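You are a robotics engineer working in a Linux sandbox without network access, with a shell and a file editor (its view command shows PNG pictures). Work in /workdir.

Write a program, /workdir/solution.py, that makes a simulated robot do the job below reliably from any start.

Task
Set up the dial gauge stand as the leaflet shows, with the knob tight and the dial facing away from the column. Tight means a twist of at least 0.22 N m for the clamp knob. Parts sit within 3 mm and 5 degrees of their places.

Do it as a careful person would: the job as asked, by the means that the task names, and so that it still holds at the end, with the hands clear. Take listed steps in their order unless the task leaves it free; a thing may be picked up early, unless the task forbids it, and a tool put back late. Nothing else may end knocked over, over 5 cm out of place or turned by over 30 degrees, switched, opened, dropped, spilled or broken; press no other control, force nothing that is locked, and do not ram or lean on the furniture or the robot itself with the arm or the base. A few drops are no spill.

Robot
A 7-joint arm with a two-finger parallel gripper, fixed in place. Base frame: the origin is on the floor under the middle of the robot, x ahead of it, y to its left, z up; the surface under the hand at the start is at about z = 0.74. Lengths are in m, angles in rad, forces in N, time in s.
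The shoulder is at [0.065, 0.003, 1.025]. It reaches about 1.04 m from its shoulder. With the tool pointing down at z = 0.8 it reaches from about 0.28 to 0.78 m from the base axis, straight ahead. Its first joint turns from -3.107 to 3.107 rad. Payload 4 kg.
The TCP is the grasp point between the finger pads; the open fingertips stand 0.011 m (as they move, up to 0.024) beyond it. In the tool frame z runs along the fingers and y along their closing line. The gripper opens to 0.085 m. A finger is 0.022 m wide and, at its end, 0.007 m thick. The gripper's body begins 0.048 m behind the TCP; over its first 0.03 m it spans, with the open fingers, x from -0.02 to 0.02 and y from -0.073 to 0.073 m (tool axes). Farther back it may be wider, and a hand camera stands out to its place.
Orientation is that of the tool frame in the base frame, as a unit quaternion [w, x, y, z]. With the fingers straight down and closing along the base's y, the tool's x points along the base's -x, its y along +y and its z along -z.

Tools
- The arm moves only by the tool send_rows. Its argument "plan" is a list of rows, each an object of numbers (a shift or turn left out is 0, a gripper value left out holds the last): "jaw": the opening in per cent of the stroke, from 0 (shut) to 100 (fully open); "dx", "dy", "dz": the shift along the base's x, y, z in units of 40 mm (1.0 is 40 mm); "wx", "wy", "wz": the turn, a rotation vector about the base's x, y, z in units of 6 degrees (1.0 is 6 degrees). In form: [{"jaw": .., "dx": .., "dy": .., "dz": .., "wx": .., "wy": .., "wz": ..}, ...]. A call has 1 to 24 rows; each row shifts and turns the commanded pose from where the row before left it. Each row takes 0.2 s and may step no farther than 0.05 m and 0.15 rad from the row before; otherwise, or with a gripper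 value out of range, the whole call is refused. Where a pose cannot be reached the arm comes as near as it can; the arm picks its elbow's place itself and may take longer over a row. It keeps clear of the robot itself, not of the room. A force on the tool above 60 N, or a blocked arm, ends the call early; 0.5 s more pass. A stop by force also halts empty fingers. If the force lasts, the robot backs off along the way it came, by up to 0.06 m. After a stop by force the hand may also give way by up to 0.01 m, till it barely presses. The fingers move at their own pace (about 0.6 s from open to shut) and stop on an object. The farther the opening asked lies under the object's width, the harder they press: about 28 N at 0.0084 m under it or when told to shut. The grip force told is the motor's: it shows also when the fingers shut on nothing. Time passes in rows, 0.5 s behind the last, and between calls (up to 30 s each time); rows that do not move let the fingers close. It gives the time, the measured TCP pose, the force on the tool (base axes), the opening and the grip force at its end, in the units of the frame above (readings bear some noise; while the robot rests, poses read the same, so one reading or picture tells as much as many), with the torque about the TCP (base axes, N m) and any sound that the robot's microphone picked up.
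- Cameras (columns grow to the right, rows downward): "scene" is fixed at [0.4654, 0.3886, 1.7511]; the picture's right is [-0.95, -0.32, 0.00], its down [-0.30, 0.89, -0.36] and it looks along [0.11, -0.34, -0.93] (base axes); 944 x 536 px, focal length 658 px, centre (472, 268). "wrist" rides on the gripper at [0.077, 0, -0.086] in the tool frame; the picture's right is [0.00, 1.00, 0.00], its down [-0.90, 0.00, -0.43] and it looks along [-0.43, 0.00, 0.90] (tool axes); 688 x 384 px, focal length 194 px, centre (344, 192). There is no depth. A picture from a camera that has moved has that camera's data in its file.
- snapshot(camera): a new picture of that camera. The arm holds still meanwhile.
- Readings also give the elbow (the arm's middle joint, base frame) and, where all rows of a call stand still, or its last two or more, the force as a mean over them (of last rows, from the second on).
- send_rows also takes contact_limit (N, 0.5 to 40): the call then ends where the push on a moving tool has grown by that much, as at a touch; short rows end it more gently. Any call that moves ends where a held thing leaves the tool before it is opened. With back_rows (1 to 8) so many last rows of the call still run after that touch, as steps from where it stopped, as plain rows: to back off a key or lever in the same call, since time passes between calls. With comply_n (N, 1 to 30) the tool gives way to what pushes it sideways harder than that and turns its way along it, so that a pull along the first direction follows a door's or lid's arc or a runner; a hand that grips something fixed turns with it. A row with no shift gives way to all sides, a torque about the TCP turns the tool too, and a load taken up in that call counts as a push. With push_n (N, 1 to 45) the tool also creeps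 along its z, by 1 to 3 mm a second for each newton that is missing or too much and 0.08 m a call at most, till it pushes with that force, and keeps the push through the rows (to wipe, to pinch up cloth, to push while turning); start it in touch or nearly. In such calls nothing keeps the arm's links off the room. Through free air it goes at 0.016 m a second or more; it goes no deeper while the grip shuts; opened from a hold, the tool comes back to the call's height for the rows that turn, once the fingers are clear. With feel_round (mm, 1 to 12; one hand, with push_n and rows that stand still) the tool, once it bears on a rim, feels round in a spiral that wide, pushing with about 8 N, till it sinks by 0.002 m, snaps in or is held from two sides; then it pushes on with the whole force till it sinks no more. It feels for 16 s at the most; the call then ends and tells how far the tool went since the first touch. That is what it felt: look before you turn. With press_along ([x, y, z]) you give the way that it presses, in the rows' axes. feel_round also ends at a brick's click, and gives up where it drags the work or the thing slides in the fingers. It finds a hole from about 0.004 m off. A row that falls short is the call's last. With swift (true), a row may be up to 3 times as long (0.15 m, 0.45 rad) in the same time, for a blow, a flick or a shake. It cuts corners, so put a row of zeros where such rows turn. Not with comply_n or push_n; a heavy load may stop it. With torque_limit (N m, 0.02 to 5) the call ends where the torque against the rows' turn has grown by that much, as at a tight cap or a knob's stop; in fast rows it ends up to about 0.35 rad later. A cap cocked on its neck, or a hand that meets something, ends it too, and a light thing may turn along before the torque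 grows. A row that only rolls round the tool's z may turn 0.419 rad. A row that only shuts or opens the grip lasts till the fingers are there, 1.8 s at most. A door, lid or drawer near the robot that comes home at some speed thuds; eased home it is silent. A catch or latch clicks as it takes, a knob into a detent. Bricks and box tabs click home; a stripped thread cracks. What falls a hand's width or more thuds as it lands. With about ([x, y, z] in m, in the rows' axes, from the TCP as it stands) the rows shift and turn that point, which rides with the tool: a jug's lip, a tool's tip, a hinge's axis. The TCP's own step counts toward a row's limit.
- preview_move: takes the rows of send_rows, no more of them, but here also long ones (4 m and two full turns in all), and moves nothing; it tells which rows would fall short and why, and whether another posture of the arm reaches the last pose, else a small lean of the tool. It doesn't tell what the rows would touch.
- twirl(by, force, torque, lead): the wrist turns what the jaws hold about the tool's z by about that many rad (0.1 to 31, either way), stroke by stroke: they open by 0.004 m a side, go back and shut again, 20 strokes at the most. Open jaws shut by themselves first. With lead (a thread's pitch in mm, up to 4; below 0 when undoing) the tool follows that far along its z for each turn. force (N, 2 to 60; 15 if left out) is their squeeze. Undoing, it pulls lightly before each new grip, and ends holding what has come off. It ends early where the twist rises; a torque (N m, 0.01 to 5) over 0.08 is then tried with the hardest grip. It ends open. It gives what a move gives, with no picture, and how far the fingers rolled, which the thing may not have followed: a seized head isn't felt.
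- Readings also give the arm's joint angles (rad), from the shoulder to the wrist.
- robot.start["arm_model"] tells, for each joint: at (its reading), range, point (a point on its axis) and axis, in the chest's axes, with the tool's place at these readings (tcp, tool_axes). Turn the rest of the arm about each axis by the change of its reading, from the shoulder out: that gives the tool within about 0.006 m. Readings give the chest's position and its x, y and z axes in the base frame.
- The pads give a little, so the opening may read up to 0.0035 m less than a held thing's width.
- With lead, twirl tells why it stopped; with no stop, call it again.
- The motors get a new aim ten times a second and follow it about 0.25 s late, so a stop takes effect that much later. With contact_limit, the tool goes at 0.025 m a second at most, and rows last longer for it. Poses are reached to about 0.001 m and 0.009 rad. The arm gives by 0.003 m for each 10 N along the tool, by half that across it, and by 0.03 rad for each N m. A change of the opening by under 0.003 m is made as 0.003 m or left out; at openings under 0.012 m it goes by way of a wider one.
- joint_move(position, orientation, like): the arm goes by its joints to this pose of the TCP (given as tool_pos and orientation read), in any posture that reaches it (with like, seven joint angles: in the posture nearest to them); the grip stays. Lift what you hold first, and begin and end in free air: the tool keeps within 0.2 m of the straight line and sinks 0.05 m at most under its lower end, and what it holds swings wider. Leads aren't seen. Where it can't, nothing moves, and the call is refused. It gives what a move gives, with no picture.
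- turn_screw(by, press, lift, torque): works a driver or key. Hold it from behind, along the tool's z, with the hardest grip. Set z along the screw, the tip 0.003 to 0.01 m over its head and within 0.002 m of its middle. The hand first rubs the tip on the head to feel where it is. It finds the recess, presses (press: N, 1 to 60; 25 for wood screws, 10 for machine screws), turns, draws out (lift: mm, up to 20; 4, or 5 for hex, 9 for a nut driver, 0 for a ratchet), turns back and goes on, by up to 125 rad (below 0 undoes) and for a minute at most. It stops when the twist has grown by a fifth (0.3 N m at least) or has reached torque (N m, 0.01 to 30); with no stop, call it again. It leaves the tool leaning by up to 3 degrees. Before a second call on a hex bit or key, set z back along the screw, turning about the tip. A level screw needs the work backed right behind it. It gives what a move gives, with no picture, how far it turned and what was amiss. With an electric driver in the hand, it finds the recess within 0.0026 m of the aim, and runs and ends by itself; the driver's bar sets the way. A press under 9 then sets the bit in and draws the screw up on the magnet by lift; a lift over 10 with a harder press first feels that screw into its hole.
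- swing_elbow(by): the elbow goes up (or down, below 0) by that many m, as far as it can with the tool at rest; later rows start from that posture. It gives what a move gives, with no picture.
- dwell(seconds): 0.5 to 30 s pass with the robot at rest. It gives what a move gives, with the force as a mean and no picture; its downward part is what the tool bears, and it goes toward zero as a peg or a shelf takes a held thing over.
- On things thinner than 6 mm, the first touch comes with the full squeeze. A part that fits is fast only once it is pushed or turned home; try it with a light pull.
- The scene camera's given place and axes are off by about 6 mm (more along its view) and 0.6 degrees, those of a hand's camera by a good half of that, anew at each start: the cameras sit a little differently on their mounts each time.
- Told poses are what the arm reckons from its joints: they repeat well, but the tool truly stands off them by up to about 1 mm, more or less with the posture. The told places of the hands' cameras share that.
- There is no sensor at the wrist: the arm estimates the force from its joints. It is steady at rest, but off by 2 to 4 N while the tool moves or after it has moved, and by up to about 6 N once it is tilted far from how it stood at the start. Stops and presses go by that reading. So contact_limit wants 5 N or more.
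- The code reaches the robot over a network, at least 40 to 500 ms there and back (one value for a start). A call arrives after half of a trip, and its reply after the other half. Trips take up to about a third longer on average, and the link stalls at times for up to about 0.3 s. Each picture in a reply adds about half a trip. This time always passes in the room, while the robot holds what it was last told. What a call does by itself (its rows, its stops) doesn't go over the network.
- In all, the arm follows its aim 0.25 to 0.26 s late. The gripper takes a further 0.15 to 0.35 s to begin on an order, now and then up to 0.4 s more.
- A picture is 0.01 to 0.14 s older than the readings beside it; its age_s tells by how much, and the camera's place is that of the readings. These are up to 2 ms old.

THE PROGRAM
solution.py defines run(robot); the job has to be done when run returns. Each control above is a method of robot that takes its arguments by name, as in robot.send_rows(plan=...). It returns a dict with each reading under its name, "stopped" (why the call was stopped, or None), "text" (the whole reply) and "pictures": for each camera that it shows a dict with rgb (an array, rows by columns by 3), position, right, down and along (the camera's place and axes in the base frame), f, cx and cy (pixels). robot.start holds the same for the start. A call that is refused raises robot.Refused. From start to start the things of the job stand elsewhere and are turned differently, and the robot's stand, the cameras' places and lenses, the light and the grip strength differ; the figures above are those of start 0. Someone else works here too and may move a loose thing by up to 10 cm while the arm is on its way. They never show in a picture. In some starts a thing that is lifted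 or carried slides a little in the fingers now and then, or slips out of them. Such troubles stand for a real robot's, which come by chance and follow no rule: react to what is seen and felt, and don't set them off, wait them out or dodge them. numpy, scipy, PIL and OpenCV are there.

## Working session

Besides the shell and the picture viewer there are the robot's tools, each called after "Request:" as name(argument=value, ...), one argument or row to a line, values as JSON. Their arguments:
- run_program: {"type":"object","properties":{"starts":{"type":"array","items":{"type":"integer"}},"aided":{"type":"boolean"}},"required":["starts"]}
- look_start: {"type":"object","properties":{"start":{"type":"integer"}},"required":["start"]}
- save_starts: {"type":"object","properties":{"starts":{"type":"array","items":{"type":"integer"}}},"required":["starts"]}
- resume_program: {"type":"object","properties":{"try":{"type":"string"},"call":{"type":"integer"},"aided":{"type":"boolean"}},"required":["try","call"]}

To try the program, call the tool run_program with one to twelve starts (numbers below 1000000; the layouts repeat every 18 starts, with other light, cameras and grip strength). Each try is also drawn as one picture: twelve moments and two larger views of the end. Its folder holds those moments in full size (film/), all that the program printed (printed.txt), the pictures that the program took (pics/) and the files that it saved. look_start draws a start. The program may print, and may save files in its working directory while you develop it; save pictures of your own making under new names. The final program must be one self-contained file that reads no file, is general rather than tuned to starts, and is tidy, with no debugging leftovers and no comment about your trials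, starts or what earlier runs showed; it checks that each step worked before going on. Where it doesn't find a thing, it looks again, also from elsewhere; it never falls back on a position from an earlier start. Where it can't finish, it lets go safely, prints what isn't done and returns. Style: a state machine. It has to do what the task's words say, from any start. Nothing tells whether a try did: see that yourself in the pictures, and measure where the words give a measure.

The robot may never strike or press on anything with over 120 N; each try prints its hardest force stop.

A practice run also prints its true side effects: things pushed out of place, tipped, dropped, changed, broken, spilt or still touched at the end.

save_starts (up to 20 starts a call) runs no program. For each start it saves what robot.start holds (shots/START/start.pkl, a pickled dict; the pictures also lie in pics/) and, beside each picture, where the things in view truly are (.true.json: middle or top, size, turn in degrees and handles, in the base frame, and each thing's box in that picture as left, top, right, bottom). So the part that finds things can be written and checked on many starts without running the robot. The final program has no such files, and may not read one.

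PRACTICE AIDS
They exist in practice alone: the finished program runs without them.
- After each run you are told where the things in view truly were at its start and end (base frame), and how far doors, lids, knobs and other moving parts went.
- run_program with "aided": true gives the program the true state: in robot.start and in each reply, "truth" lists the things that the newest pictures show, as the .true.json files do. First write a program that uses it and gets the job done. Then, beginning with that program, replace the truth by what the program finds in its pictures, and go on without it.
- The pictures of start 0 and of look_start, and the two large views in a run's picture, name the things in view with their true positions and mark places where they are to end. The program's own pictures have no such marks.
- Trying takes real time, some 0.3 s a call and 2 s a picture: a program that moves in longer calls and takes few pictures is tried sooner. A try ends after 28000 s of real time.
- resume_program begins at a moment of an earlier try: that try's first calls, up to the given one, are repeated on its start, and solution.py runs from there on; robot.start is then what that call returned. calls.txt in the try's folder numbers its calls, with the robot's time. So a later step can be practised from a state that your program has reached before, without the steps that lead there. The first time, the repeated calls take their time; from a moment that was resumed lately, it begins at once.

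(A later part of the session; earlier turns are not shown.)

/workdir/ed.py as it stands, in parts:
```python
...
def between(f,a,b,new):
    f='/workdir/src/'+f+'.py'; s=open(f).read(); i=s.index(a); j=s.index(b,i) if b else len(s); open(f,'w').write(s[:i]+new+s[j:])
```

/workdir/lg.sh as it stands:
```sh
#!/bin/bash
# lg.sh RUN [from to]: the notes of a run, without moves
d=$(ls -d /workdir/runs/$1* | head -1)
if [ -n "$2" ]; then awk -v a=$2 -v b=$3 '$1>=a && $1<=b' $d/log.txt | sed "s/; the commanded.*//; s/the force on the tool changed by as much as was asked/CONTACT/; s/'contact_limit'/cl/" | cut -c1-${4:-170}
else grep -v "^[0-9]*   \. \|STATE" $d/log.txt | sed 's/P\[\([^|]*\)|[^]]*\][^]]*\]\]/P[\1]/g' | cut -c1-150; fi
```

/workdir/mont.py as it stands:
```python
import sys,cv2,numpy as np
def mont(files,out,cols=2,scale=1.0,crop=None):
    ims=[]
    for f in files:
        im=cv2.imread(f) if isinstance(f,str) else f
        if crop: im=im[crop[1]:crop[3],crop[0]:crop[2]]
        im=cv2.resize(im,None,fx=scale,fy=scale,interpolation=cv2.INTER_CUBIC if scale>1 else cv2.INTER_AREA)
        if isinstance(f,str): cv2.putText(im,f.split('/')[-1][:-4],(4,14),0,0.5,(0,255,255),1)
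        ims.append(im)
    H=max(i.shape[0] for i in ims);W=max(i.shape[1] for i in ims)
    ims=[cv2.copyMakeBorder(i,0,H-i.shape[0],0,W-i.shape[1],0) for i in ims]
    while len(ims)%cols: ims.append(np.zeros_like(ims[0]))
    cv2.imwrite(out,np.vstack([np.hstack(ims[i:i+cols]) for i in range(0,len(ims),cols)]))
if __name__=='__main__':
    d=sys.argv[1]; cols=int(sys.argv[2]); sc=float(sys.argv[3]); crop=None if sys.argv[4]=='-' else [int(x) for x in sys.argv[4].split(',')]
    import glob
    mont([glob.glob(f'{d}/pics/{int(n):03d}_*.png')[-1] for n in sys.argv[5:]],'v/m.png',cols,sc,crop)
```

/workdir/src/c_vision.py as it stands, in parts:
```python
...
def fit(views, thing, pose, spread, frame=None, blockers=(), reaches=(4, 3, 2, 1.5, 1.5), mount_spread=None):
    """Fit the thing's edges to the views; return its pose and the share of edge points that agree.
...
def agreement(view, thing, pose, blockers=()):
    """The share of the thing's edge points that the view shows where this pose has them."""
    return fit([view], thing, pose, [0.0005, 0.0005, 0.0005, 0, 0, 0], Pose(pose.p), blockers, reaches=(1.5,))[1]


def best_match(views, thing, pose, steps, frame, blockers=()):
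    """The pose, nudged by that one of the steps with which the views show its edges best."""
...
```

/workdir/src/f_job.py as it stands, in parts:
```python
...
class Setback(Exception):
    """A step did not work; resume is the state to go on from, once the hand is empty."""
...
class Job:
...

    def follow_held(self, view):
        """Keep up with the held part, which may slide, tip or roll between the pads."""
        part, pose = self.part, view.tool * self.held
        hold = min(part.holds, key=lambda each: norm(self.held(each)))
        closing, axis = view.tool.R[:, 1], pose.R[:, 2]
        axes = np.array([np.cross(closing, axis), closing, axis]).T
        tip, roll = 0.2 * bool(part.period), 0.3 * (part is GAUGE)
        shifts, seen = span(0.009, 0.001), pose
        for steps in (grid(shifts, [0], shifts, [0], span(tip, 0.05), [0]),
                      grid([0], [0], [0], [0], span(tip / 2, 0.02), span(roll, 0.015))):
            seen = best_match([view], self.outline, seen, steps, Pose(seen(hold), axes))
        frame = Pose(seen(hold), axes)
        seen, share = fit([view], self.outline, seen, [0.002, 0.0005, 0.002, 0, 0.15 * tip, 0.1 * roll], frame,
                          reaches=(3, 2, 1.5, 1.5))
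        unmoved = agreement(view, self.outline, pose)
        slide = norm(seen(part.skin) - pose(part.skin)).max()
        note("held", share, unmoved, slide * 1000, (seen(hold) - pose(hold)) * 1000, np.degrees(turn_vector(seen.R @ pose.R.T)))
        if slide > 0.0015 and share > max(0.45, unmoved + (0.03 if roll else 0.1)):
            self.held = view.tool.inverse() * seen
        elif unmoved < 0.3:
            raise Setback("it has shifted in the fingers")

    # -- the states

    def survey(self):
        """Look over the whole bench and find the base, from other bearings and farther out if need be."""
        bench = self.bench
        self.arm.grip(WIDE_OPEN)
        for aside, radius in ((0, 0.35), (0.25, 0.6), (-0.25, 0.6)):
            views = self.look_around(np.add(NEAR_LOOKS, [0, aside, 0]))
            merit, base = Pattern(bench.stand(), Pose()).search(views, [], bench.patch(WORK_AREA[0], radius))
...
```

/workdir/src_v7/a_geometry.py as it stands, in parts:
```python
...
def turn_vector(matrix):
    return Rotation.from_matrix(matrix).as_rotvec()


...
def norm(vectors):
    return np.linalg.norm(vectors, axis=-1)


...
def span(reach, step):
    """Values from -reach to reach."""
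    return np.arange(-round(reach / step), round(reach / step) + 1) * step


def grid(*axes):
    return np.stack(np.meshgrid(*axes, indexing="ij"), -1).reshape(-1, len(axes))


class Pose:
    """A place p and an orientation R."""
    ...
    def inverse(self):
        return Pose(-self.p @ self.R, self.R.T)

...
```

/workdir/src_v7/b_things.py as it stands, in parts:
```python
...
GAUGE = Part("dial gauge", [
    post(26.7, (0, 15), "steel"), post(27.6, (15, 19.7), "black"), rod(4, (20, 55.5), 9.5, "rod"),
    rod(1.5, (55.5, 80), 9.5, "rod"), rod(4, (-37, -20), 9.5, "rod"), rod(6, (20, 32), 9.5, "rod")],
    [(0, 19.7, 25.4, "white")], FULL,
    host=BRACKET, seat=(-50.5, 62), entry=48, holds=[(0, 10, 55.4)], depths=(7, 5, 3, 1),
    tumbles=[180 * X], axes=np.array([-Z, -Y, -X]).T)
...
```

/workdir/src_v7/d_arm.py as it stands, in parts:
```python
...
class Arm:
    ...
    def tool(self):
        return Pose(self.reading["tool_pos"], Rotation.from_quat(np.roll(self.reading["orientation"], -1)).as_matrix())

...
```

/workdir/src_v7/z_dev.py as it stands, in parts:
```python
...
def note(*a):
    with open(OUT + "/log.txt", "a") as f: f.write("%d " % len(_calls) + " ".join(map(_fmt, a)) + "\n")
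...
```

```bash
cd /workdir && grep -H "on seat setting" runs/0{2,3}*/log.txt | cut -c1-140 | tail -60; echo; grep -H " held " runs/*/log.txt | awk '{ if ($5>1.5) print}' | cut -c1-170 | tail -60
```

```text
runs/025_start81/log.txt:87 on seat setting cylinder 0.88 [0.3  0.28 0.  ] [0. 0. 0.]
runs/025_start81/log.txt:151 on seat setting cylinder 0.8 [0.43 0.4  0.  ] [0. 0. 0.]
runs/025_start81/log.txt:197 on seat setting cylinder 0.72 [ 0.88 -0.1   0.  ] [0. 0. 0.]
runs/025_start81/log.txt:316 on seat setting cylinder 0.7551 [ 1.16 -0.24  0.  ] [0. 0. 0.]
runs/025_start83/log.txt:107 on seat setting cylinder 0.699 [ 0.63 -0.37  0.  ] [0. 0. 0.]
runs/030_start65/log.txt:76 on seat setting cylinder 0.7297 [-0.49 -0.43  0.  ] [0. 0. 0.]
runs/030_start67/log.txt:109 on seat setting cylinder 0.4304 [ 3.09 -2.27  0.  ] [0. 0. 0.]
runs/030_start67/log.txt:130 on seat setting cylinder 0.8676 [-0.09  1.28  0.  ] [0. 0. 0.]
runs/030_start68/log.txt:79 on seat setting cylinder 0.8156 [ 0.01 -0.26  0.  ] [0. 0. 0.]
runs/030_start71/log.txt:77 on seat setting cylinder 0.68 [0.78 0.05 0.  ] [0. 0. 0.]
runs/030_start72/log.txt:78 on seat setting cylinder 0.6776 [ 0.06 -0.57  0.  ] [0. 0. 0.]
runs/030_start73/log.txt:75 on seat setting cylinder 0.7532 [ 0.31 -0.06  0.  ] [0. 0. 0.]
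runs/030_start74/log.txt:76 on seat setting cylinder 0.6065 [0.46 0.21 0.  ] [0. 0. 0.]
runs/030_start88/log.txt:84 on seat setting cylinder 0.491 [-4.05  0.7   0.  ] [0. 0. 0.]
runs/030_start88/log.txt:102 on seat setting cylinder 0.8514 [0.17 0.34 0.  ] [0. 0. 0.]
runs/031_start201/log.txt:97 on seat setting cylinder 0.8165 [ 0.56 -0.1   0.  ] [0. 0. 0.]
runs/031_start201/log.txt:122 on seat setting cylinder 0.8276 [ 2.29 -0.72  0.  ] [0. 0. 0.]
runs/031_start201/log.txt:293 on seat setting cylinder 0.8298 [ 2.76 -0.87  0.  ] [0. 0. 0.]
runs/031_start201/log.txt:320 on seat setting cylinder 0.508 [-0.09  3.06  0.  ] [0. 0. 0.]
runs/031_start201/log.txt:331 on seat setting cylinder 0.619 [3.47 2.6  0.  ] [0. 0. 0.]
runs/031_start201/log.txt:356 on seat setting cylinder 0.4624 [ 1.86 -2.49  0.  ] [0. 0. 0.]
runs/031_start201/log.txt:415 on seat setting cylinder 0 [-2. -1.  0.] [0. 0. 0.]
runs/031_start201/log.txt:475 on seat setting cylinder 0 [-3.  4.  0.] [0. 0. 0.]
runs/031_start201/log.txt:513 on seat setting cylinder 0.3478 [2.92 4.64 0.  ] [0. 0. 0.]
runs/031_start201/log.txt:539 on seat setting cylinder 0.6216 [0.42 0.3  0.  ] [0. 0. 0.]
runs/031_start203/log.txt:129 on seat setting cylinder 0.9054 [ 0.04 -0.    0.  ] [0. 0. 0.]
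runs/031_start204/log.txt:76 on seat setting cylinder 0.5139 [-2.25  0.72  0.  ] [0. 0. 0.]
runs/031_start205/log.txt:77 on seat setting cylinder 0.7496 [-0.32  0.63  0.  ] [0. 0. 0.]
runs/031_start205/log.txt:435 on seat setting cylinder 0.7143 [0.08 1.45 0.  ] [0. 0. 0.]
runs/031_start206/log.txt:92 on seat setting cylinder 0.4727 [-1.75 -0.37  0.  ] [0. 0. 0.]
runs/031_start206/log.txt:166 on seat setting cylinder 0.7466 [ 1.62 -0.82  0.  ] [0. 0. 0.]
runs/031_start206/log.txt:253 on seat setting cylinder 0.6458 [ 1.95 -0.68  0.  ] [0. 0. 0.]
runs/031_start207/log.txt:76 on seat setting cylinder 0.4702 [ 4.31 -3.86  0.  ] [0. 0. 0.]
runs/031_start207/log.txt:94 on seat setting cylinder 0.6579 [ 1.5  -0.08  0.  ] [0. 0. 0.]
runs/031_start207/log.txt:189 on seat setting cylinder 0.6861 [ 4.48 -0.77  0.  ] [0. 0. 0.]
runs/031_start207/log.txt:195 on seat setting cylinder 0.3152 [1.2  0.05 0.  ] [0. 0. 0.]
runs/031_start207/log.txt:201 on seat setting cylinder 0.3152 [1.2  0.05 0.  ] [0. 0. 0.]
runs/031_start207/log.txt:212 on seat setting cylinder 0.4615 [ 0.22 -2.92  0.  ] [0. 0. 0.]
runs/031_start207/log.txt:240 on seat setting cylinder 0.7222 [ 4.08 -0.64  0.  ] [0. 0. 0.]
runs/031_start207/log.txt:263 on seat setting cylinder 0.7273 [2.09 0.84 0.  ] [0. 0. 0.]
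runs/031_start207/log.txt:323 on seat setting cylinder 0.7253 [ 0.6  -0.46  0.  ] [0. 0. 0.]
runs/031_start208/log.txt:79 on seat setting cylinder 0.4684 [-2.35 -0.52  0.  ] [0. 0. 0.]
runs/031_start209/log.txt:76 on seat setting cylinder 0.7123 [0.77 0.26 0.  ] [0. 0. 0.]
runs/031_start209/log.txt:101 on seat setting cylinder 0.9474 [2.31 0.21 0.  ] [0. 0. 0.]
runs/032_start200/log.txt:174 on seat setting cylinder 0.7254 [ 0.08 -0.1   0.  ] [0. 0. 0.]
runs/033_start202/log.txt:76 on seat setting cylinder 0.5869 [ 1.45 -0.08  0.  ] [0. 0. 0.]
runs/033_start210/log.txt:76 on seat setting cylinder 0.7432 [0.49 0.63 0.  ] [0. 0. 0.]
runs/033_start211/log.txt:77 on seat setting cylinder 0.8243 [ 0.51 -0.44  0.  ] [0. 0. 0.]
runs/033_start212/log.txt:79 on seat setting cylinder 0.7055 [-0.57  0.19  0.  ] [0. 0. 0.]
runs/033_start213/log.txt:105 on seat setting cylinder 0.7568 [ 0.19 -0.18  0.  ] [0. 0. 0.]
runs/033_start214/log.txt:76 on seat setting cylinder 0.7861 [0.72 0.03 0.  ] [0. 0. 0.]
runs/033_start215/log.txt:77 on seat setting cylinder 0.8378 [-0.4  -0.52  0.  ] [0. 0. 0.]
runs/033_start216/log.txt:104 on seat setting cylinder 0.7945 [ 0.49 -0.13  0.  ] [0. 0. 0.]
runs/033_start217/log.txt:75 on seat setting cylinder 0.7467 [-0.1   0.09  0.  ] [0. 0. 0.]
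runs/033_start218/log.txt:77 on seat setting cylinder 0.7361 [-0.32 -0.43  0.  ] [0. 0. 0.]
runs/033_start218/log.txt:100 on seat setting cylinder 0.8276 [ 0.85 -0.38  0.  ] [0. 0. 0.]
runs/033_start219/log.txt:77 on seat setting cylinder 0.8108 [0.4  0.11 0.  ] [0. 0. 0.]
runs/033_start220/log.txt:75 on seat setting cylinder 0.64 [ 0.94 -0.6   0.  ] [0. 0. 0.]
runs/034_start214/log.txt:76 on seat setting cylinder 0.7861 [0.72 0.03 0.  ] [0. 0. 0.]
runs/036_start214/log.txt:76 on seat setting cylinder 0.7861 [0.72 0.03 0.  ] [0. 0. 0.]

runs/025_start52/log.txt:235 held 0.4342 0.3014 9.203 [-9.17  0.57 -0.51] [0. 0. 0.]
runs/025_start78/log.txt:146 held 0.8492 0.3651 3.346 [-0.3   0.17 -3.33] [0. 0. 0.]
runs/025_start79/log.txt:252 held 0.5333 0.7333 9.218 [ 5.15 -0.11  7.64] [0. 0. 0.]
runs/025_start79/log.txt:254 held 0.8 0.5333 11.25 [-8.54  0.24 -7.32] [0. 0. 0.]
runs/025_start79/log.txt:256 held 0.8 0.8667 2.311 [-1.46 -0.04  1.79] [0. 0. 0.]
runs/025_start80/log.txt:82 held 0.8636 0.5484 1.657 [ 0.11 -0.05 -1.65] [0. 0. 0.]
runs/025_start80/log.txt:286 held 0.8473 0.8467 2.873 [-0.58  0.25  0.25] [-2.16  0.1  -0.  ]
runs/025_start81/log.txt:272 held 0.9592 0.6531 1.516 [0.62 1.03 0.93] [0. 0. 0.]
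runs/030_start67/log.txt:86 held 0.8694 0.4829 3.554 [ 0.22 -0.21 -3.54] [0. 0. 0.]
runs/030_start67/log.txt:210 held 0.7433 0.812 4.122 [-2.16  0.22 -3.51] [0. 0. 0.]
runs/030_start67/log.txt:254 held 0.6842 0.6965 3.088 [-0.05  0.27 -0.88] [ 1.93  0.   -0.  ]
runs/030_start68/log.txt:74 held 0.7084 0.7467 4.464 [-0.86 -0.12 -4.38] [0. 0. 0.]
runs/030_start68/log.txt:211 held 0.8764 0.6767 1.725 [-0.2   0.97  0.37] [ 0.51 -0.1   0.08]
runs/030_start71/log.txt:184 held 0.852 0.6425 5.468 [ 0.88 -0.46 -1.23] [-3.2  -0.85 -0.02]
runs/030_start72/log.txt:183 held 0.8454 0.4232 6.222 [ 3.04  2.07 -1.42] [-0.24  3.32  3.36]
runs/030_start72/log.txt:185 held 0.8686 0.8044 1.653 [ 0.51 -0.01  0.56] [-0.37 -0.67 -0.66]
runs/030_start73/log.txt:177 held 0.5681 0.7239 13.08 [9.28 0.16 9.2 ] [0. 0. 0.]
runs/030_start88/log.txt:205 held 0.7672 0.399 2.142 [0.13 0.   1.5 ] [-1.02 -0.23  0.  ]
runs/031_start200/log.txt:362 held 0.8378 0.7991 6.855 [-3.06 -0.04 -6.14] [0. 0. 0.]
runs/031_start201/log.txt:223 held 0.6122 0.8965 10.31 [ 7.62 -0.42  6.94] [0. 0. 0.]
runs/031_start201/log.txt:311 held 0.6316 0.5789 10.33 [4.92 0.13 9.08] [0. 0. 0.]
runs/031_start201/log.txt:313 held 0.5263 0.3684 10.27 [-9.72  0.48 -3.28] [0. 0. 0.]
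runs/031_start201/log.txt:315 held 0.5789 0.2985 4.277 [-4.25  0.32  0.4 ] [0. 0. 0.]
runs/031_start201/log.txt:532 held 0.4582 0.311 6.994 [-4.93 -0.13 -4.96] [0. 0. 0.]
runs/031_start201/log.txt:534 held 0.3932 0.4232 10.49 [-6.63  0.14  8.12] [0. 0. 0.]
runs/031_start202/log.txt:51 held 0.4258 0.3 8.218 [ 0.24 -7.51 -3.32] [0. 0. 0.]
runs/031_start202/log.txt:329 held 0.5957 0.5043 4.198 [-0.22 -2.52 -3.35] [0. 0. 0.]
runs/031_start202/log.txt:590 held 0.5065 0.7554 5.307 [ 0.13 -4.84 -2.18] [0. 0. 0.]
runs/031_start203/log.txt:249 held 0.7793 0.8552 1.88 [-0.81  0.46 -1.64] [0. 0. 0.]
runs/031_start205/log.txt:249 held 0.3735 0.2662 12.12 [ 6.9  -0.07  9.96] [0. 0. 0.]
runs/031_start205/log.txt:401 held 0.5043 0.8061 8.116 [-3.61  0.32 -7.26] [0. 0. 0.]
runs/031_start205/log.txt:475 held 0.7762 0.6727 6.091 [ 1.82 -0.3  -1.29] [-3.52 -0.77 -0.03]
runs/031_start207/log.txt:89 held 0.8077 0.7963 2.28 [-1.51  0.39 -1.66] [0. 0. 0.]
runs/031_start207/log.txt:231 held 0.4375 0.6504 9.032 [ 8.83 -0.02  1.88] [0. 0. 0.]
runs/031_start207/log.txt:233 held 0.6875 0.4443 12.21 [-9.23  0.16 -7.99] [0. 0. 0.]
runs/031_start207/log.txt:235 held 0.6875 0.6697 2.576 [-2.57 -0.07  0.15] [0. 0. 0.]
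runs/031_start207/log.txt:256 held 0.8304 0.8302 2.266 [ 1.35  0.17 -1.81] [0. 0. 0.]
runs/031_start207/log.txt:258 held 0.3468 0.4526 9.192 [-3.49  0.42 -8.49] [0. 0. 0.]
runs/031_start207/log.txt:279 held 0.4929 0.7528 9.009 [ 6.57 -0.13  6.17] [0. 0. 0.]
runs/031_start207/log.txt:341 held 0.6422 0.5633 2.116 [-0.33 -2.07  0.31] [0. 0. 0.]
runs/031_start207/log.txt:343 held 0.6972 0.6261 5.959 [-0.13 -5.95 -0.39] [0. 0. 0.]
runs/031_start208/log.txt:115 held 0.8557 0.2508 7.849 [ 0.25  0.45 -3.05] [ 0.   -3.98  0.01]
runs/031_start208/log.txt:158 held 0.4219 0.6667 7.338 [-3.18  0.08 -6.61] [0. 0. 0.]
runs/031_start208/log.txt:181 held 0.7676 0.6453 7.923 [ 0.4   0.44 -1.72] [-5.89  0.56  0.05]
runs/031_start209/log.txt:233 held 0.8051 0.426 2.468 [ 1.07 -0.9   1.02] [-0.53 -0.31  0.09]
runs/032_start200/log.txt:281 held 0.8732 0.8308 1.539 [ 1.02  0.21 -0.13] [ 0.01  0.69 -0.7 ]
runs/033_start202/log.txt:71 held 0.9412 0.3924 3.728 [-1.07 -0.01 -3.57] [0. 0. 0.]
runs/033_start211/log.txt:156 held 0.7661 0.4708 5.312 [-1.17 -0.1  -5.18] [0. 0. 0.]
runs/033_start211/log.txt:180 held 0.7565 0.6176 1.568 [0.49 0.01 0.9 ] [-0.17 -0.54 -0.01]
runs/033_start212/log.txt:74 held 0.6267 0.5748 3.606 [-1.87  1.04 -2.9 ] [0. 0. 0.]
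runs/033_start212/log.txt:238 held 0.7305 0.6353 2.495 [-0.1   0.77  0.69] [ 1.15 -0.01 -0.  ]
runs/033_start213/log.txt:80 held 0.8688 0.4559 3.854 [-0.48 -0.18 -3.82] [0. 0. 0.]
runs/033_start213/log.txt:120 held 0.942 0.6202 2.895 [ 0.25  0.3  -2.87] [0. 0. 0.]
runs/033_start213/log.txt:212 held 0.7943 0.6281 5.118 [1.44 0.52 0.01] [-3.46 -0.94 -0.02]
runs/033_start215/log.txt:160 held 0.8853 0.8829 1.625 [-0.94  0.11 -1.32] [0. 0. 0.]
runs/033_start216/log.txt:99 held 0.7407 0.9038 5.032 [-2.87 -0.48 -4.11] [0. 0. 0.]
runs/033_start216/log.txt:225 held 0.8212 0.4634 4.183 [ 2.48  1.26 -1.21] [-1.07  1.38  1.35]
runs/033_start218/log.txt:161 held 0.892 0.3448 2.475 [ 0.07 -0.13 -2.47] [0. 0. 0.]
runs/033_start220/log.txt:90 held 0.8992 0.2606 3.498 [ 0.12  0.03 -3.5 ] [0. 0. 0.]
runs/033_start220/log.txt:179 held 0.8199 0.7247 2.101 [-1.39 -0.12 -1.57] [0. 0. 0.]
```

```bash
cd /workdir && cat runs/031_start204/printed.txt | head -30; ./lg.sh 031_start204 60 82 170; ./lg.sh 031_start208 62 84 170;  ./lg.sh 030_start88 68 90 170; cat build.py
```

```text
The stand is set up.
60   . joint_move   [0.7335 0.2994 0.8458] F [-0.4 0.5 -0.6] w 0.0368 0.1 t 123.5 
61   . send_rows 3x[  0.   0. -50.] {cl: 10} [0.7334 0.2994 0.7958] F [-1.5 -1.2 1.2] w 0.0368 0.2 t 126.1 
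62 hover 0.8484 0.1725 [-0.03  0.17  0.  ] 0
62 STATE GRASP setting cylinder
63   . send_rows 1x[-0.   0.2  0. ]  [0.7332 0.2995 0.7957] F [-1.5 -1.3 1.3] w 0.0368 0.1 t 127.2 
64   . send_rows 10x[  6.1   3.5 -26.5] {cl: 8} [0.7393 0.3035 0.7703] F [0.1 -0.7 0.6] w 0.0368 0.1 t 129.8 
65   . send_rows 1x[0 0 0]  [0.7398 0.3031 0.7706] F [-0.9 -0.6 1.9] w 0.025 34 t 131 
66 grasped 0.7879 0.025 [-0.71 -0.71  0.75] [0.19 0.04 0.1 ]
67   . send_rows 4x[ 0.  0. 25.]  [0.7396 0.3037 0.7948] F [-2.2 -1.1 -0.8] w 0.025 34 t 132.6 
67 STATE CARRY setting cylinder
68   . send_rows 3x[ 0.  0. 50.]  [0.7394 0.3038 0.8448] F [-0.2 -0.8 -0.3] w 0.025 33.8 t 134.5 
69   . joint_move   [0.6487 0.1413 0.8905] F [-0.4 -2.3 -0.9] w 0.025 33.9 t 136.9 
70   . send_rows 3x[  0.   0. -50.] {cl: 10} [0.649 0.141 0.8402] F [-1.6 -0.8 1.2] w 0.025 33.2 t 139.5 
70 STATE ALIGN setting cylinder
71 held 0.8095 0.8095 0.1682 [ 0.08 -0.01  0.15] [0. 0. 0.]
71 stand 0.8826 [ 0.17 -0.11  0.  ] -0.07427
71 align [-0.07  0.03 16.  ] [-0.   -0.    0.03]
72   . send_rows 5x[  0.1  -0.  -12. ] {cl: 8} [0.6489 0.1407 0.8287] F [0.6 -1.7 0.6] w 0.025 33.8 t 141.4 
72 STATE SEAT setting cylinder
73   . send_rows 7x[ 0.   0.  -8.1] {cl: 7} [0.6493 0.141 0.8242] F [-2.4 -0.9 5.4] w 0.025 34.1 t 143.4 
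73 seating -0.3886 [-2.4 -0.9  5.4] [0.11 0.14 0.24]
73 seated -0.3886 [-2.4 -0.9  5.4]
73 STATE RELEASE setting cylinder
74   . send_rows 1x[0 0 0]  [0.6491 0.141 0.8243] F [-0.3 0.4 -0.6] w 0.0368 0 t 145.4 
75   . send_rows 4x[-6.7 -0.1 29.5]  [0.6424 0.1413 0.8504] F [-0.2 -0.9 0.4] w 0.0368 0 t 146.9 
75 STATE CHECK setting cylinder
76 stand 0.8944 [0.06 0.05 0.  ] 0.0232
76 on seat setting cylinder 0.5139 [-2.25  0.72  0.  ] [0. 0. 0.]
76 STATE CHOOSE setting cylinder
76 STATE APPROACH height sleeve
76 plan fit 0.03322 P[0.5081 0.0639 0.7878|x [0.97 0.26 0.  ] z [ 0.  0. -1.]] P[0.7137 0.1419 0.8278|x [1. 0. 0.] z [ 0.  0. -1.]]
77   . send_rows 1x[0 0 0]  [0.6422 0.1414 0.8498] F [-0.5 -0.9 0.2] w 0.0435 0 t 148.6 
78   . send_rows 1x[ 0.  0. 20.]  [0.642 0.1412 0.8696] F [-0.6 -0.9 -0.8] w 0.0435 0.1 t 149.8 
79   . joint_move   [0.5084 0.0636 0.8465] F [-2.1 -0.5 1] w 0.0435 0.1 t 151.9 
80   . send_rows 1x[  0.   0. -20.] {cl: 10} [0.5082 0.0634 0.826] F [-2.6 -0.7 -0.1] w 0.0435 0 t 153.3 
81 hover 0.903 0.2926 [0.1  0.27 0.  ] 0
81 STATE GRASP height sleeve
82   . send_rows 1x[0.1 0.3 0. ]  [0.5078 0.0645 0.8262] F [-2.9 -1.4 -0.2] w 0.0435 0 t 154.4 
62   . joint_move   [0.7953 0.2235 0.8457] F [-0.5 -1.7 2.9] w 0.0364 0 t 126 
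63   . send_rows 3x[  0.   0. -50.] {cl: 10} [0.7947 0.223 0.7952] F [-1.4 -1.8 0.5] w 0.0364 0 t 128.6 
64 hover 0.436 2.327 [-1.72 -1.57  0.  ] 0
64 STATE GRASP setting cylinder
65   . send_rows 1x[-1.7 -1.6  0. ]  [0.793 0.2217 0.7952] F [0.8 -2.1 2.4] w 0.0364 0 t 129.6 
66   . send_rows 10x[  6.8   1.8 -26.3] {cl: 8} [0.7999 0.2237 0.7696] F [0.2 -1.4 0.4] w 0.0364 0 t 132.1 
67   . send_rows 1x[0 0 0]  [0.7998 0.2238 0.7695] F [-0.1 -1.2 0.6] w 0.0248 23.1 t 133.3 
68 grasped 0.7498 0.0248 [ 1.07 -0.06  0.57] [-0.21 -0.19  0.01]
69   . send_rows 4x[ 0.  0. 25.]  [0.8001 0.2234 0.7944] F [-1.2 0.4 -2.8] w 0.0248 22.9 t 134.8 
69 STATE CARRY setting cylinder
70   . send_rows 3x[ 0.  0. 50.]  [0.8001 0.224 0.8442] F [1.1 -2.3 -0.6] w 0.0248 22.3 t 136.6 
71   . joint_move   [0.7503 0.0971 0.8848] F [0.7 -1.2 -1.5] w 0.0248 23.1 t 138.6 
72   . joint_move   [0.6464 -0.0105 0.91] F [-1.6 -0.5 1.3] w 0.0248 23.6 t 140.5 
73   . send_rows 3x[  0.   0. -70.] {cl: 10} [0.6462 -0.0098 0.8393] F [-0.4 -2.5 -0.8] w 0.0248 23.1 t 143.8 
73 STATE ALIGN setting cylinder
74 held 0.8571 0.7936 0.5112 [ 0.08  0.39 -0.32] [0. 0. 0.]
74 stand 0.7309 [0.04 0.12 0.  ] -0.1761
74 align [-0.02 -0.09 16.  ] [-0.   -0.    0.07]
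75   . send_rows 5x[  0.    0.1 -12. ] {cl: 8} [0.6462 -0.0103 0.8272] F [-2.2 -0.7 -0.9] w 0.0248 22.6 t 145.7 
75 STATE SEAT setting cylinder
76   . send_rows 7x[ 0.   0.  -7.7] {cl: 7} [0.647 -0.0102 0.8233] F [-2.4 -0.3 4.1] w 0.0248 22.6 t 147.7 
76 seating -0.1786 [-2.4 -0.3  4.1] [0.18 0.13 0.09]
76 seated -0.1786 [-2.4 -0.3  4.1]
76 STATE RELEASE setting cylinder
77   . send_rows 1x[0 0 0]  [0.6469 -0.0102 0.8233] F [-0.4 -0.1 0] w 0.0367 0 t 149.2 
78   . send_rows 4x[-6.8 -0.4 29.3]  [0.6399 -0.0101 0.849] F [-0.7 -2.3 -0.8] w 0.0367 0.1 t 150.6 
78 STATE CHECK setting cylinder
79 stand 0.7702 [-0.01 -0.17  0.  ] -0.08926
79 on seat setting cylinder 0.4684 [-2.35 -0.52  0.  ] [0. 0. 0.]
79 STATE CHOOSE setting cylinder
79 STATE APPROACH height sleeve
79 plan fit 0.01307 P[0.5305 0.0684 0.7873|x [0.97 0.26 0.  ] z [ 0.  0. -1.]] P[0.7131 -0.0099 0.8273|x [ 1. -0.  0.] z [ 0.  0. -1.]]
80   . send_rows 1x[0 0 0]  [0.6399 -0.0102 0.8494] F [-0.3 -1.9 -1.3] w 0.0439 0 t 152.3 
81   . send_rows 1x[ 0.  0. 20.]  [0.6399 -0.0102 0.8694] F [0.3 -1.5 -0.4] w 0.0439 0.1 t 153.7 
82   . joint_move   [0.5298 0.0684 0.8458] F [0.1 -1.5 2.2] w 0.0439 0.1 t 155.2 
83   . send_rows 1x[  0.   0. -20.] {cl: 10} [0.5305 0.0682 0.8253] F [-0.3 -0.5 -0.2] w 0.0436 0 t 156.6 
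84 hover 0.7978 0.5552 [-0.18 -0.53  0.  ] 0
84 STATE GRASP height sleeve
68   . joint_move   [0.5402 0.2923 0.8351] F [-1.2 -0.9 2] w 0.0852 0.1 t 156.8 
69   . joint_move   [0.5412 0.2834 0.8349] F [-0.4 -0.8 1.9] w 0.0852 0.2 t 159.8 
70   . joint_move   [0.5584 0.2387 0.8332] F [0.7 -1.2 1.8] w 0.0852 0.1 t 162.6 
72   . send_rows 3x[ 0.  0. 50.]  [0.5584 0.2389 0.8831] F [-1.6 -1.6 2.7] w 0.0852 0.1 t 165.2 
73   . joint_move   [0.4891 0.2494 0.8464] F [-1 -1.3 1.5] w 0.0852 0 t 168.7 
74   . joint_move   [0.4666 0.238 0.8308] F [-0.3 -0.6 0.8] w 0.0852 0 t 172.2 
75   . joint_move   [0.4886 0.2457 0.8433] F [-1.2 -1 1.5] w 0.0852 0.1 t 175.6 
76   . joint_move   [0.5264 0.3036 0.8833] F [-3 -2.6 0.5] w 0.0852 0 t 179.1 
77   . send_rows 3x[  0.   0. -50.] {cl: 10} [0.5262 0.3039 0.8327] F [-1.4 -0.5 0.5] w 0.0852 0 t 181.7 
79   . joint_move   [0.5579 0.2765 0.8419] F [-1.7 -1 1.1] w 0.0852 0 t 186.4 
80   . joint_move   [0.5717 0.263 0.8445] F [-3.4 -1.1 0.9] w 0.0852 0.1 t 190.4 
81   . joint_move   [0.576 0.268 0.8516] F [-0.3 -1.3 1] w 0.0852 0.1 t 194.4 
82   . joint_move   [0.5815 0.2907 0.8705] F [0.1 -1 0.1] w 0.0852 0.1 t 198.3 
83   . send_rows 1x[  0.   0. -20.] {cl: 10} [0.5814 0.2904 0.8502] F [0.1 0 1.6] w 0.0852 0.1 t 199.8 
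84 on seat setting cylinder 0.491 [-4.05  0.7   0.  ] [0. 0. 0.]
84 sight setting cylinder 0.8594 P[0.6603 0.3117 0.7407|x [1. 0. 0.] z [0. 0. 1.]] [0.8594 0.2974 0.5691 0.2831 0.491]
84 sight height sleeve 0.7014 P[0.6808 0.2412 0.7407|x [1. 0. 0.] z [0. 0. 1.]] [0.7014]
84 STATE CHOOSE setting cylinder
84 STATE APPROACH setting cylinder
84 plan fit 0.01816 P[0.6603 0.3117 0.7687|x [0.87 0.5  0.  ] z [ 0.  0. -1.]] P[0.7024 0.0901 0.8227|x [1. 0. 0.] z [ 0.  0. -1.]]
85   . send_rows 1x[0 0 0]  [0.581 0.2905 0.8503] F [-0.5 0.7 0.6] w 0.0372 0 t 206.7 
86   . joint_move   [0.6597 0.3117 0.846] F [-0.3 -2.8 1.1] w 0.0376 0.2 t 214.7 
87   . send_rows 3x[  0.   0. -50.] {cl: 10} [0.66 0.3116 0.7953] F [-0.8 -2.5 2.7] w 0.0372 0.1 t 217.4 
88 hover 0.696 0.7867 [-0.36  0.7   0.  ] 0
88 STATE GRASP setting cylinder
89   . send_rows 1x[-0.4  0.7  0. ]  [0.66 0.3117 0.7963] F [-1 -2.6 2.4] w 0.0372 0.1 t 218.5 
90   . send_rows 9x[  0.   0. -27.] {cl: 8} [0.6598 0.3126 0.7684] F [-1.2 -1.9 0.6] w 0.0372 0 t 221 
import sys,glob,re
mode=sys.argv[1]
src=''.join(open(f).read() for f in sorted(glob.glob('/workdir/src/[a-y]_*.py')))
if mode=='final':
    src=''.join(l for l in src.splitlines(True) if not re.match(r'\s*(note|draw)\(',l))
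else:
    dev=open('/workdir/src/z_dev.py').read()
    if len(sys.argv)>3: dev=dev.replace('REPLAY = None','REPLAY = (%r, %d)'%('/workdir/runs/'+sys.argv[2],int(sys.argv[3])))
    import os
    dev=dev.replace('DROP = {}','DROP = dict(%s)'%os.environ.get('DROP',''))
    src+=dev
    if mode=='exp': src+=open('/workdir/exp.py').read()
    if mode=='replay':
        import os,shutil; shutil.rmtree('/tmp/rp',ignore_errors=True); os.makedirs('/tmp/rp')
        exec(compile(src.replace('OUT = "."','OUT = "/tmp/rp"'),'solution','exec'),globals()); run(None); sys.exit()
open('/workdir/solution.py','w').write(src); compile(src,'s','exec')
```

```bash
cd /workdir && python - <<'E'
import cv2,numpy as np,glob
fs=['runs/031_start204/ov/076_check.jpg','runs/031_start208/ov/079_check.jpg','runs/033_start202/ov/076_check.jpg','runs/033_start220/ov/075_check.jpg']
ims=[]
for f in fs:
    im=cv2.imread(f); print(im.shape)
    h,w=im.shape[:2]
    ims.append(cv2.resize(im,(800,int(h*800/w))))
H=max(i.shape[0] for i in ims)
ims=[np.pad(i,((0,H-i.shape[0]),(0,0),(0,0))) for i in ims]
cv2.imwrite('v/m.png',np.vstack([np.hstack(ims[:2]),np.hstack(ims[2:])]))
E
cat crop.py rp.py; cat t_cyl3.py | head -60
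```

```text
(723, 699, 3)
(768, 723, 3)
(696, 858, 3)
(666, 822, 3)
from rp import *
import re
def calib(run):
    l=[x for x in open(glob.glob(f'/workdir/runs/{run}*')[0]+'/log.txt') if 'calibrated' in x][0]
    m=np.array([float(x) for x in re.findall(r'\]\] \[([^\]]*)\]',l)[0].split()])/1000
    return m,np.array([float(x) for x in re.findall(r'P\[([^|]*)\|',l)[0].split()])
def crop(v,p,r=0.06,size=320,im=None):
    c=v.pixels(np.array(p)); k=r*v.focal/norm(p-v.camera.p); s=size/(2*k)
    M=np.array([[s,0,size/2-s*c[0]],[0,s,size/2-s*c[1]]])
    return cv2.warpAffine(rgb_im(v) if im is None else im,M,(size,size),flags=cv2.INTER_CUBIC)
if __name__=='__main__':
    ims=[]
    for spec in sys.argv[1:]:
        run,ns,p=spec.split(':'); a,V,C=load(run,calib(run)[0]); p=np.array(eval(p))
        for n in eval(ns+','):
            n=max(k for k in V if k<=n); im=crop(V[n](),p[:3],*p[3:]); cv2.putText(im,f'{run} {n}',(4,14),0,0.5,(0,255,255),1); ims.append(im)
    mont(ims,'/workdir/v/m.png',min(5,len(ims)))
import sys,glob,pickle,json,time,os
from mont import mont
exec(compile(''.join(open(f).read() for f in sorted(glob.glob('/workdir/src/[a-z]_*.py'))),'src','exec'))
OUT='/tmp/rp'; os.makedirs(OUT,exist_ok=True)
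def load(run,mount=None):
    s,C=pickle.load(open(glob.glob(f'/workdir/runs/{run}*')[0]+'/rec.pkl','rb'))
    class R: start=s
    a=Arm(R); V={}
    if mount is not None: a.mount=mount
    for n,(name,k,r) in enumerate(C):
        if isinstance(r,str): continue
        if name=='snapshot': V[n+1]=(lambda r=r,t=a.tool,o=a.opening: View(_fat(r)['pictures']['wrist'],a.mount,t,o))
        elif 'tool_pos' in r: a.reading=r
    return a,V,C
def tones_im(v): return (np.dstack([v.tone('blue')+v.tone('black')*.6,v.tone('bench')*.6,v.tone('steel')])*v.free[...,None]*255).clip(0,255).astype(np.uint8)
def rgb_im(v): return np.clip(v.image,0,255).astype(np.uint8)[...,::-1].copy()
from rp import *
import re
R=[]
for d in sorted(glob.glob('runs/02[012]_*'))+sorted(glob.glob('runs/01[5-9]_*')):
    if not os.path.exists(d+'/rec.pkl'): continue
    s,C=pickle.load(open(d+'/rec.pkl','rb'))
    if 'truth' not in s: continue
    L=open(d+'/log.txt').read().splitlines()
    i=[k for k,l in enumerate(L) if 'STATE ALIGN setting' in l]
    if not i: continue
    al=[l for l in L[i[0]:i[0]+8] if ' align ' in l]
    if not al: continue
    n=int(al[0].split()[0]); est=np.array([float(x) for x in re.findall(r'\[([^\]]*)\]',al[0])[0].split()])
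    row=[]
    for k in range(n,n+6):
        r=C[k-1][2]
        T={t['name']:t for t in r['truth']} if not isinstance(r,str) else {}
        if 'setting cylinder' in T and 'grooved anvil' in T: row.append((np.array(T['setting cylinder']['centre'])-T['grooved anvil']['centre'])[0]*1000)
        else: row.append(np.nan)
    r=C[n-2][2]; t=Pose(r['tool_pos'],Rotation.from_quat(np.roll(r['orientation'],-1)).as_matrix())
    tx=[ (C[k-1][2]['tool_pos'][0]-t.p[0])*1000 if 'tool_pos' in C[k-1][2] else np.nan for k in range(n,n+4)]
    print(d[5:],est[:2],np.array(row),np.array(tx).round(1),t.R[:,0].round(2),t.R[:,2].round(2),[C[k-1][0][:4] for k in range(n,n+5)])
    R.append(row)
print(np.nanmean(R,0))
```

View /workdir/v/m.png

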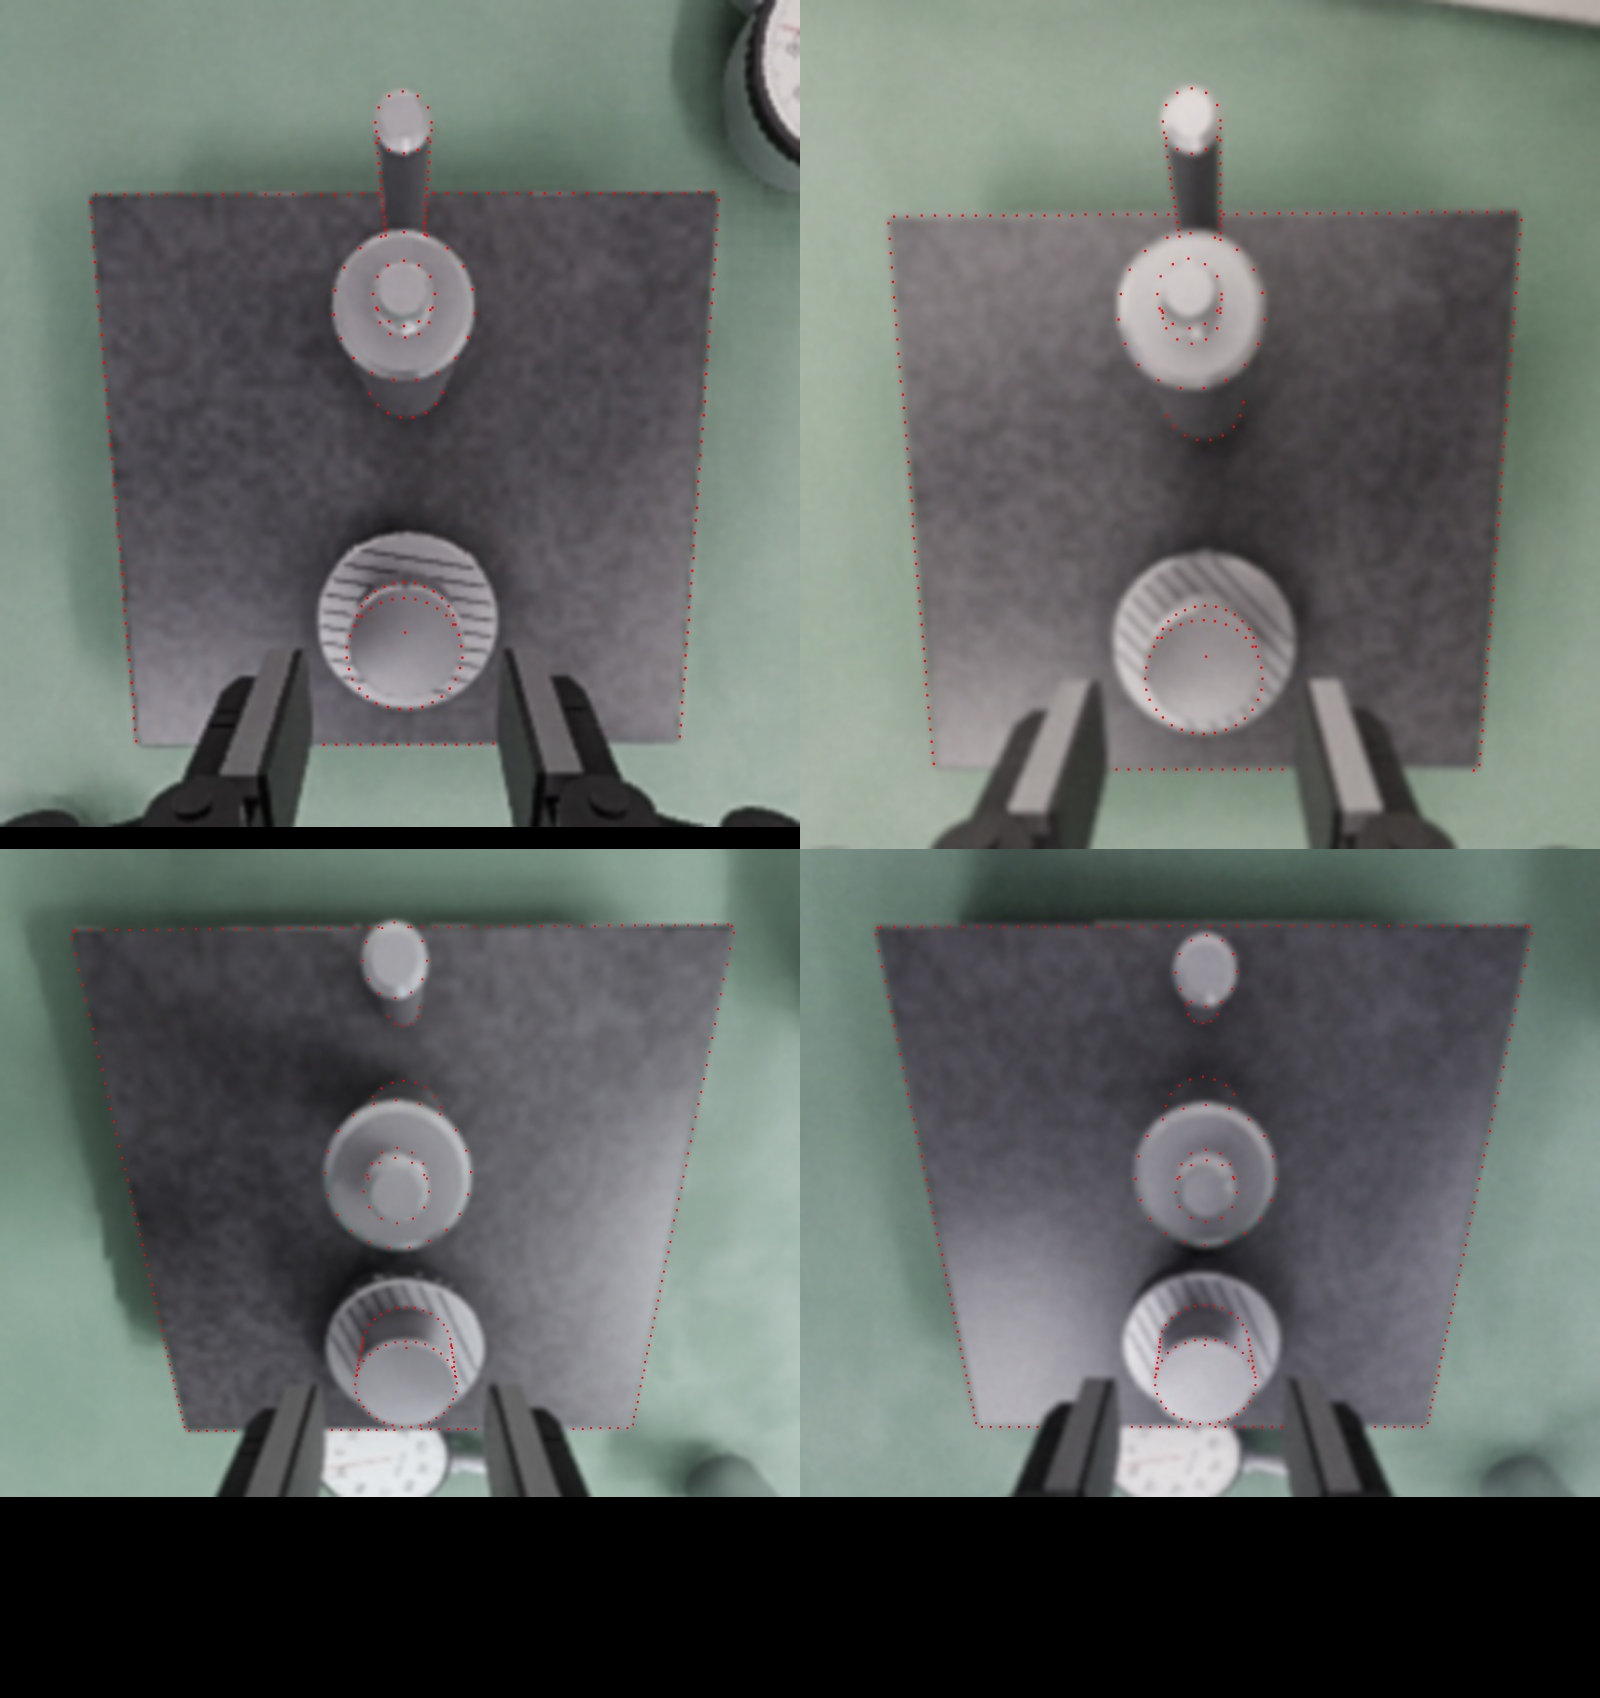

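```bash
cd /workdir && cp -r src src_v8 && python - <<'E'
from ed import *
between('f_job','    def follow_held(self, view):','    # -- the states','''    def follow_held(self, view):
        """Keep up with the held part, which may slide, tip or roll between the pads."""
        part, pose = self.part, view.tool * self.held
        hold = min(part.holds, key=lambda each: norm(self.held(each)))
        closing, axis = view.tool.R[:, 1], pose.R[:, 2]
        axes = np.array([np.cross(closing, axis), closing, axis]).T
        tip, roll = 0.2 * bool(part.period), 0.3 * (part is GAUGE)

        def slid(aside):
            shifts, seen = span(0.009, 0.001), pose
            for steps in (grid(shifts if aside else [0], [0], shifts, [0], span(tip, 0.05), [0]),
                          grid([0], [0], [0], [0], span(tip / 2, 0.02), span(roll, 0.015))):
                seen = best_match([view], self.outline, seen, steps, Pose(seen(hold), axes))
            return fit([view], self.outline, seen, [0.002 * aside, 0.0005, 0.002, 0, 0.15 * tip, 0.1 * roll],
                       Pose(seen(hold), axes), reaches=(3, 2, 1.5, 1.5))

        seen, share = slid(aside=True)
        note("held free", share, (seen(hold) - pose(hold)) * 1000)
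        if not part.period:                 # one view hardly tells down from aside, and down is likelier
            seen, share = max((seen, share - 0.15), slid(aside=False), key=lambda each: each[1])
        unmoved = agreement(view, self.outline, pose)
        slide = norm(seen(part.skin) - pose(part.skin)).max()
        note("held", share, unmoved, slide * 1000, (seen(hold) - pose(hold)) * 1000, np.degrees(turn_vector(seen.R @ pose.R.T)))
        if slide > 0.0015 and share > max(0.45, unmoved + (0.03 if roll else 0.1)):
            self.held = view.tool.inverse() * seen
        elif unmoved < 0.3:
            raise Setback("it has shifted in the fingers")

''')
E
sed -n '/def follow_held/,/def survey/p' src/f_job.py | tail -12
for r in 202:75 211:160 213:125 218:165 220:95 212:78; do python build.py replay 033_start${r%:*} ${r#*:} >/dev/null 2>&1; echo == $r; grep -E " held |MISM" /tmp/rp/log.txt | cut -c1-150; done
```

```text
            seen, share = max((seen, share - 0.15), slid(aside=False), key=lambda each: each[1])
        unmoved = agreement(view, self.outline, pose)
        slide = norm(seen(part.skin) - pose(part.skin)).max()
        note("held", share, unmoved, slide * 1000, (seen(hold) - pose(hold)) * 1000, np.degrees(turn_vector(seen.R @ pose.R.T)))
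        if slide > 0.0015 and share > max(0.45, unmoved + (0.03 if roll else 0.1)):
            self.held = view.tool.inverse() * seen
        elif unmoved < 0.3:
            raise Setback("it has shifted in the fingers")

    # -- the states

    def survey(self):
== 202:75
51 held free 0.9265 [ 0.    0.27 -0.61]
51 held 0.9268 0.9244 0.6674 [ 0.    0.27 -0.61] [0. 0. 0.]
71 held free 0.9412 [-1.07 -0.01 -3.57]
71 held 0.8824 0.3924 2.131 [ 0.    0.05 -2.13] [0. 0. 0.]
== 211:160
53 held free 0.8932 [-0.44  0.1  -0.1 ]
53 held 0.9033 0.8932 0.5051 [-0.    0.11  0.49] [0. 0. 0.]
72 held free 0.8438 [-0.63  0.1   0.32]
72 held 0.8308 0.8095 1.092 [0.   0.19 1.08] [0. 0. 0.]
92 held free 0.9597 [0.01 0.11 1.04]
92 held 0.966 0.9312 1.032 [0.   0.11 1.03] [0. 0. 0.]
113 held free 0.7891 [-0.18 -0.02  1.02]
113 held 0.7891 0.8279 1.255 [-0.18 -0.02  1.02] [ 0.   -0.27  0.  ]
133 held free 0.8177 [-0.58  0.23  0.25]
133 held 0.8119 0.7439 0.9356 [-0.    0.14  0.92] [0. 0. 0.]
136 MISMATCH send_rows twirl
== 213:125
80 held free 0.8688 [-0.48 -0.18 -3.82]
80 held 0.8178 0.4559 3.137 [-0.   -0.05 -3.14] [0. 0. 0.]
100 held free 0.7931 [-0.21 -0.09 -1.03]
100 held 0.7931 0.7759 0.752 [-0.   -0.07 -0.75] [0. 0. 0.]
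120 held free 0.942 [ 0.25  0.3  -2.87]
120 held 0.9493 0.6202 3.17 [-0.01  0.3  -3.16] [0. 0. 0.]
== 218:165
51 held free 0.9289 [-0.06  0.04 -0.06]
51 held 0.9251 0.9295 0.04533 [-0.    0.04  0.02] [0. 0. 0.]
72 held free 0.802 [0.21 0.08 0.56]
72 held 0.8022 0.8024 0.1969 [-0.    0.06  0.19] [0. 0. 0.]
88   . send_rows 3x[ 0.  0. 50.]  [0.5496 -0.0079 0.8639] F [1.6 0.8 -1.1] w 0 34.2 t 175.4 stopped in row 3: the held thing left the tool; the comman
115 held free 0.9576 [-0.05  0.2   0.18]
115 held 0.958 0.9542 0.3109 [0.   0.2  0.24] [0. 0. 0.]
138 held free 0.8139 [0.18 0.2  0.54]
138 held 0.8139 0.8139 0.6138 [0.18 0.2  0.54] [-0.   -0.01 -0.  ]
161 held free 0.892 [ 0.07 -0.13 -2.47]
161 held 0.8733 0.3448 2.581 [-0.01 -0.13 -2.58] [0. 0. 0.]
164 MISMATCH send_rows twirl
== 220:95
51 held free 0.7684 [-0.43 -0.09 -0.73]
51 held 0.717 0.7663 0.06528 [-0.    0.02 -0.06] [0. 0. 0.]
70 held free 0.8899 [-0.88  0.04 -0.44]
70 held 0.8305 0.8631 0.7594 [0.   0.07 0.76] [0. 0. 0.]
90 held free 0.8992 [ 0.12  0.03 -3.5 ]
90 held 0.8833 0.2606 3.635 [-0.    0.03 -3.63] [0. 0. 0.]
== 212:78
53 held free 0.8592 [-0.05 -0.13 -0.27]
53 held 0.8593 0.8304 0.2378 [ 0.   -0.13 -0.2 ] [0. 0. 0.]
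74 held free 0.6267 [-1.87  1.04 -2.9 ]
74 held 0.5991 0.5748 2.181 [0.17 0.3  2.15] [0. 0. 0.]
```

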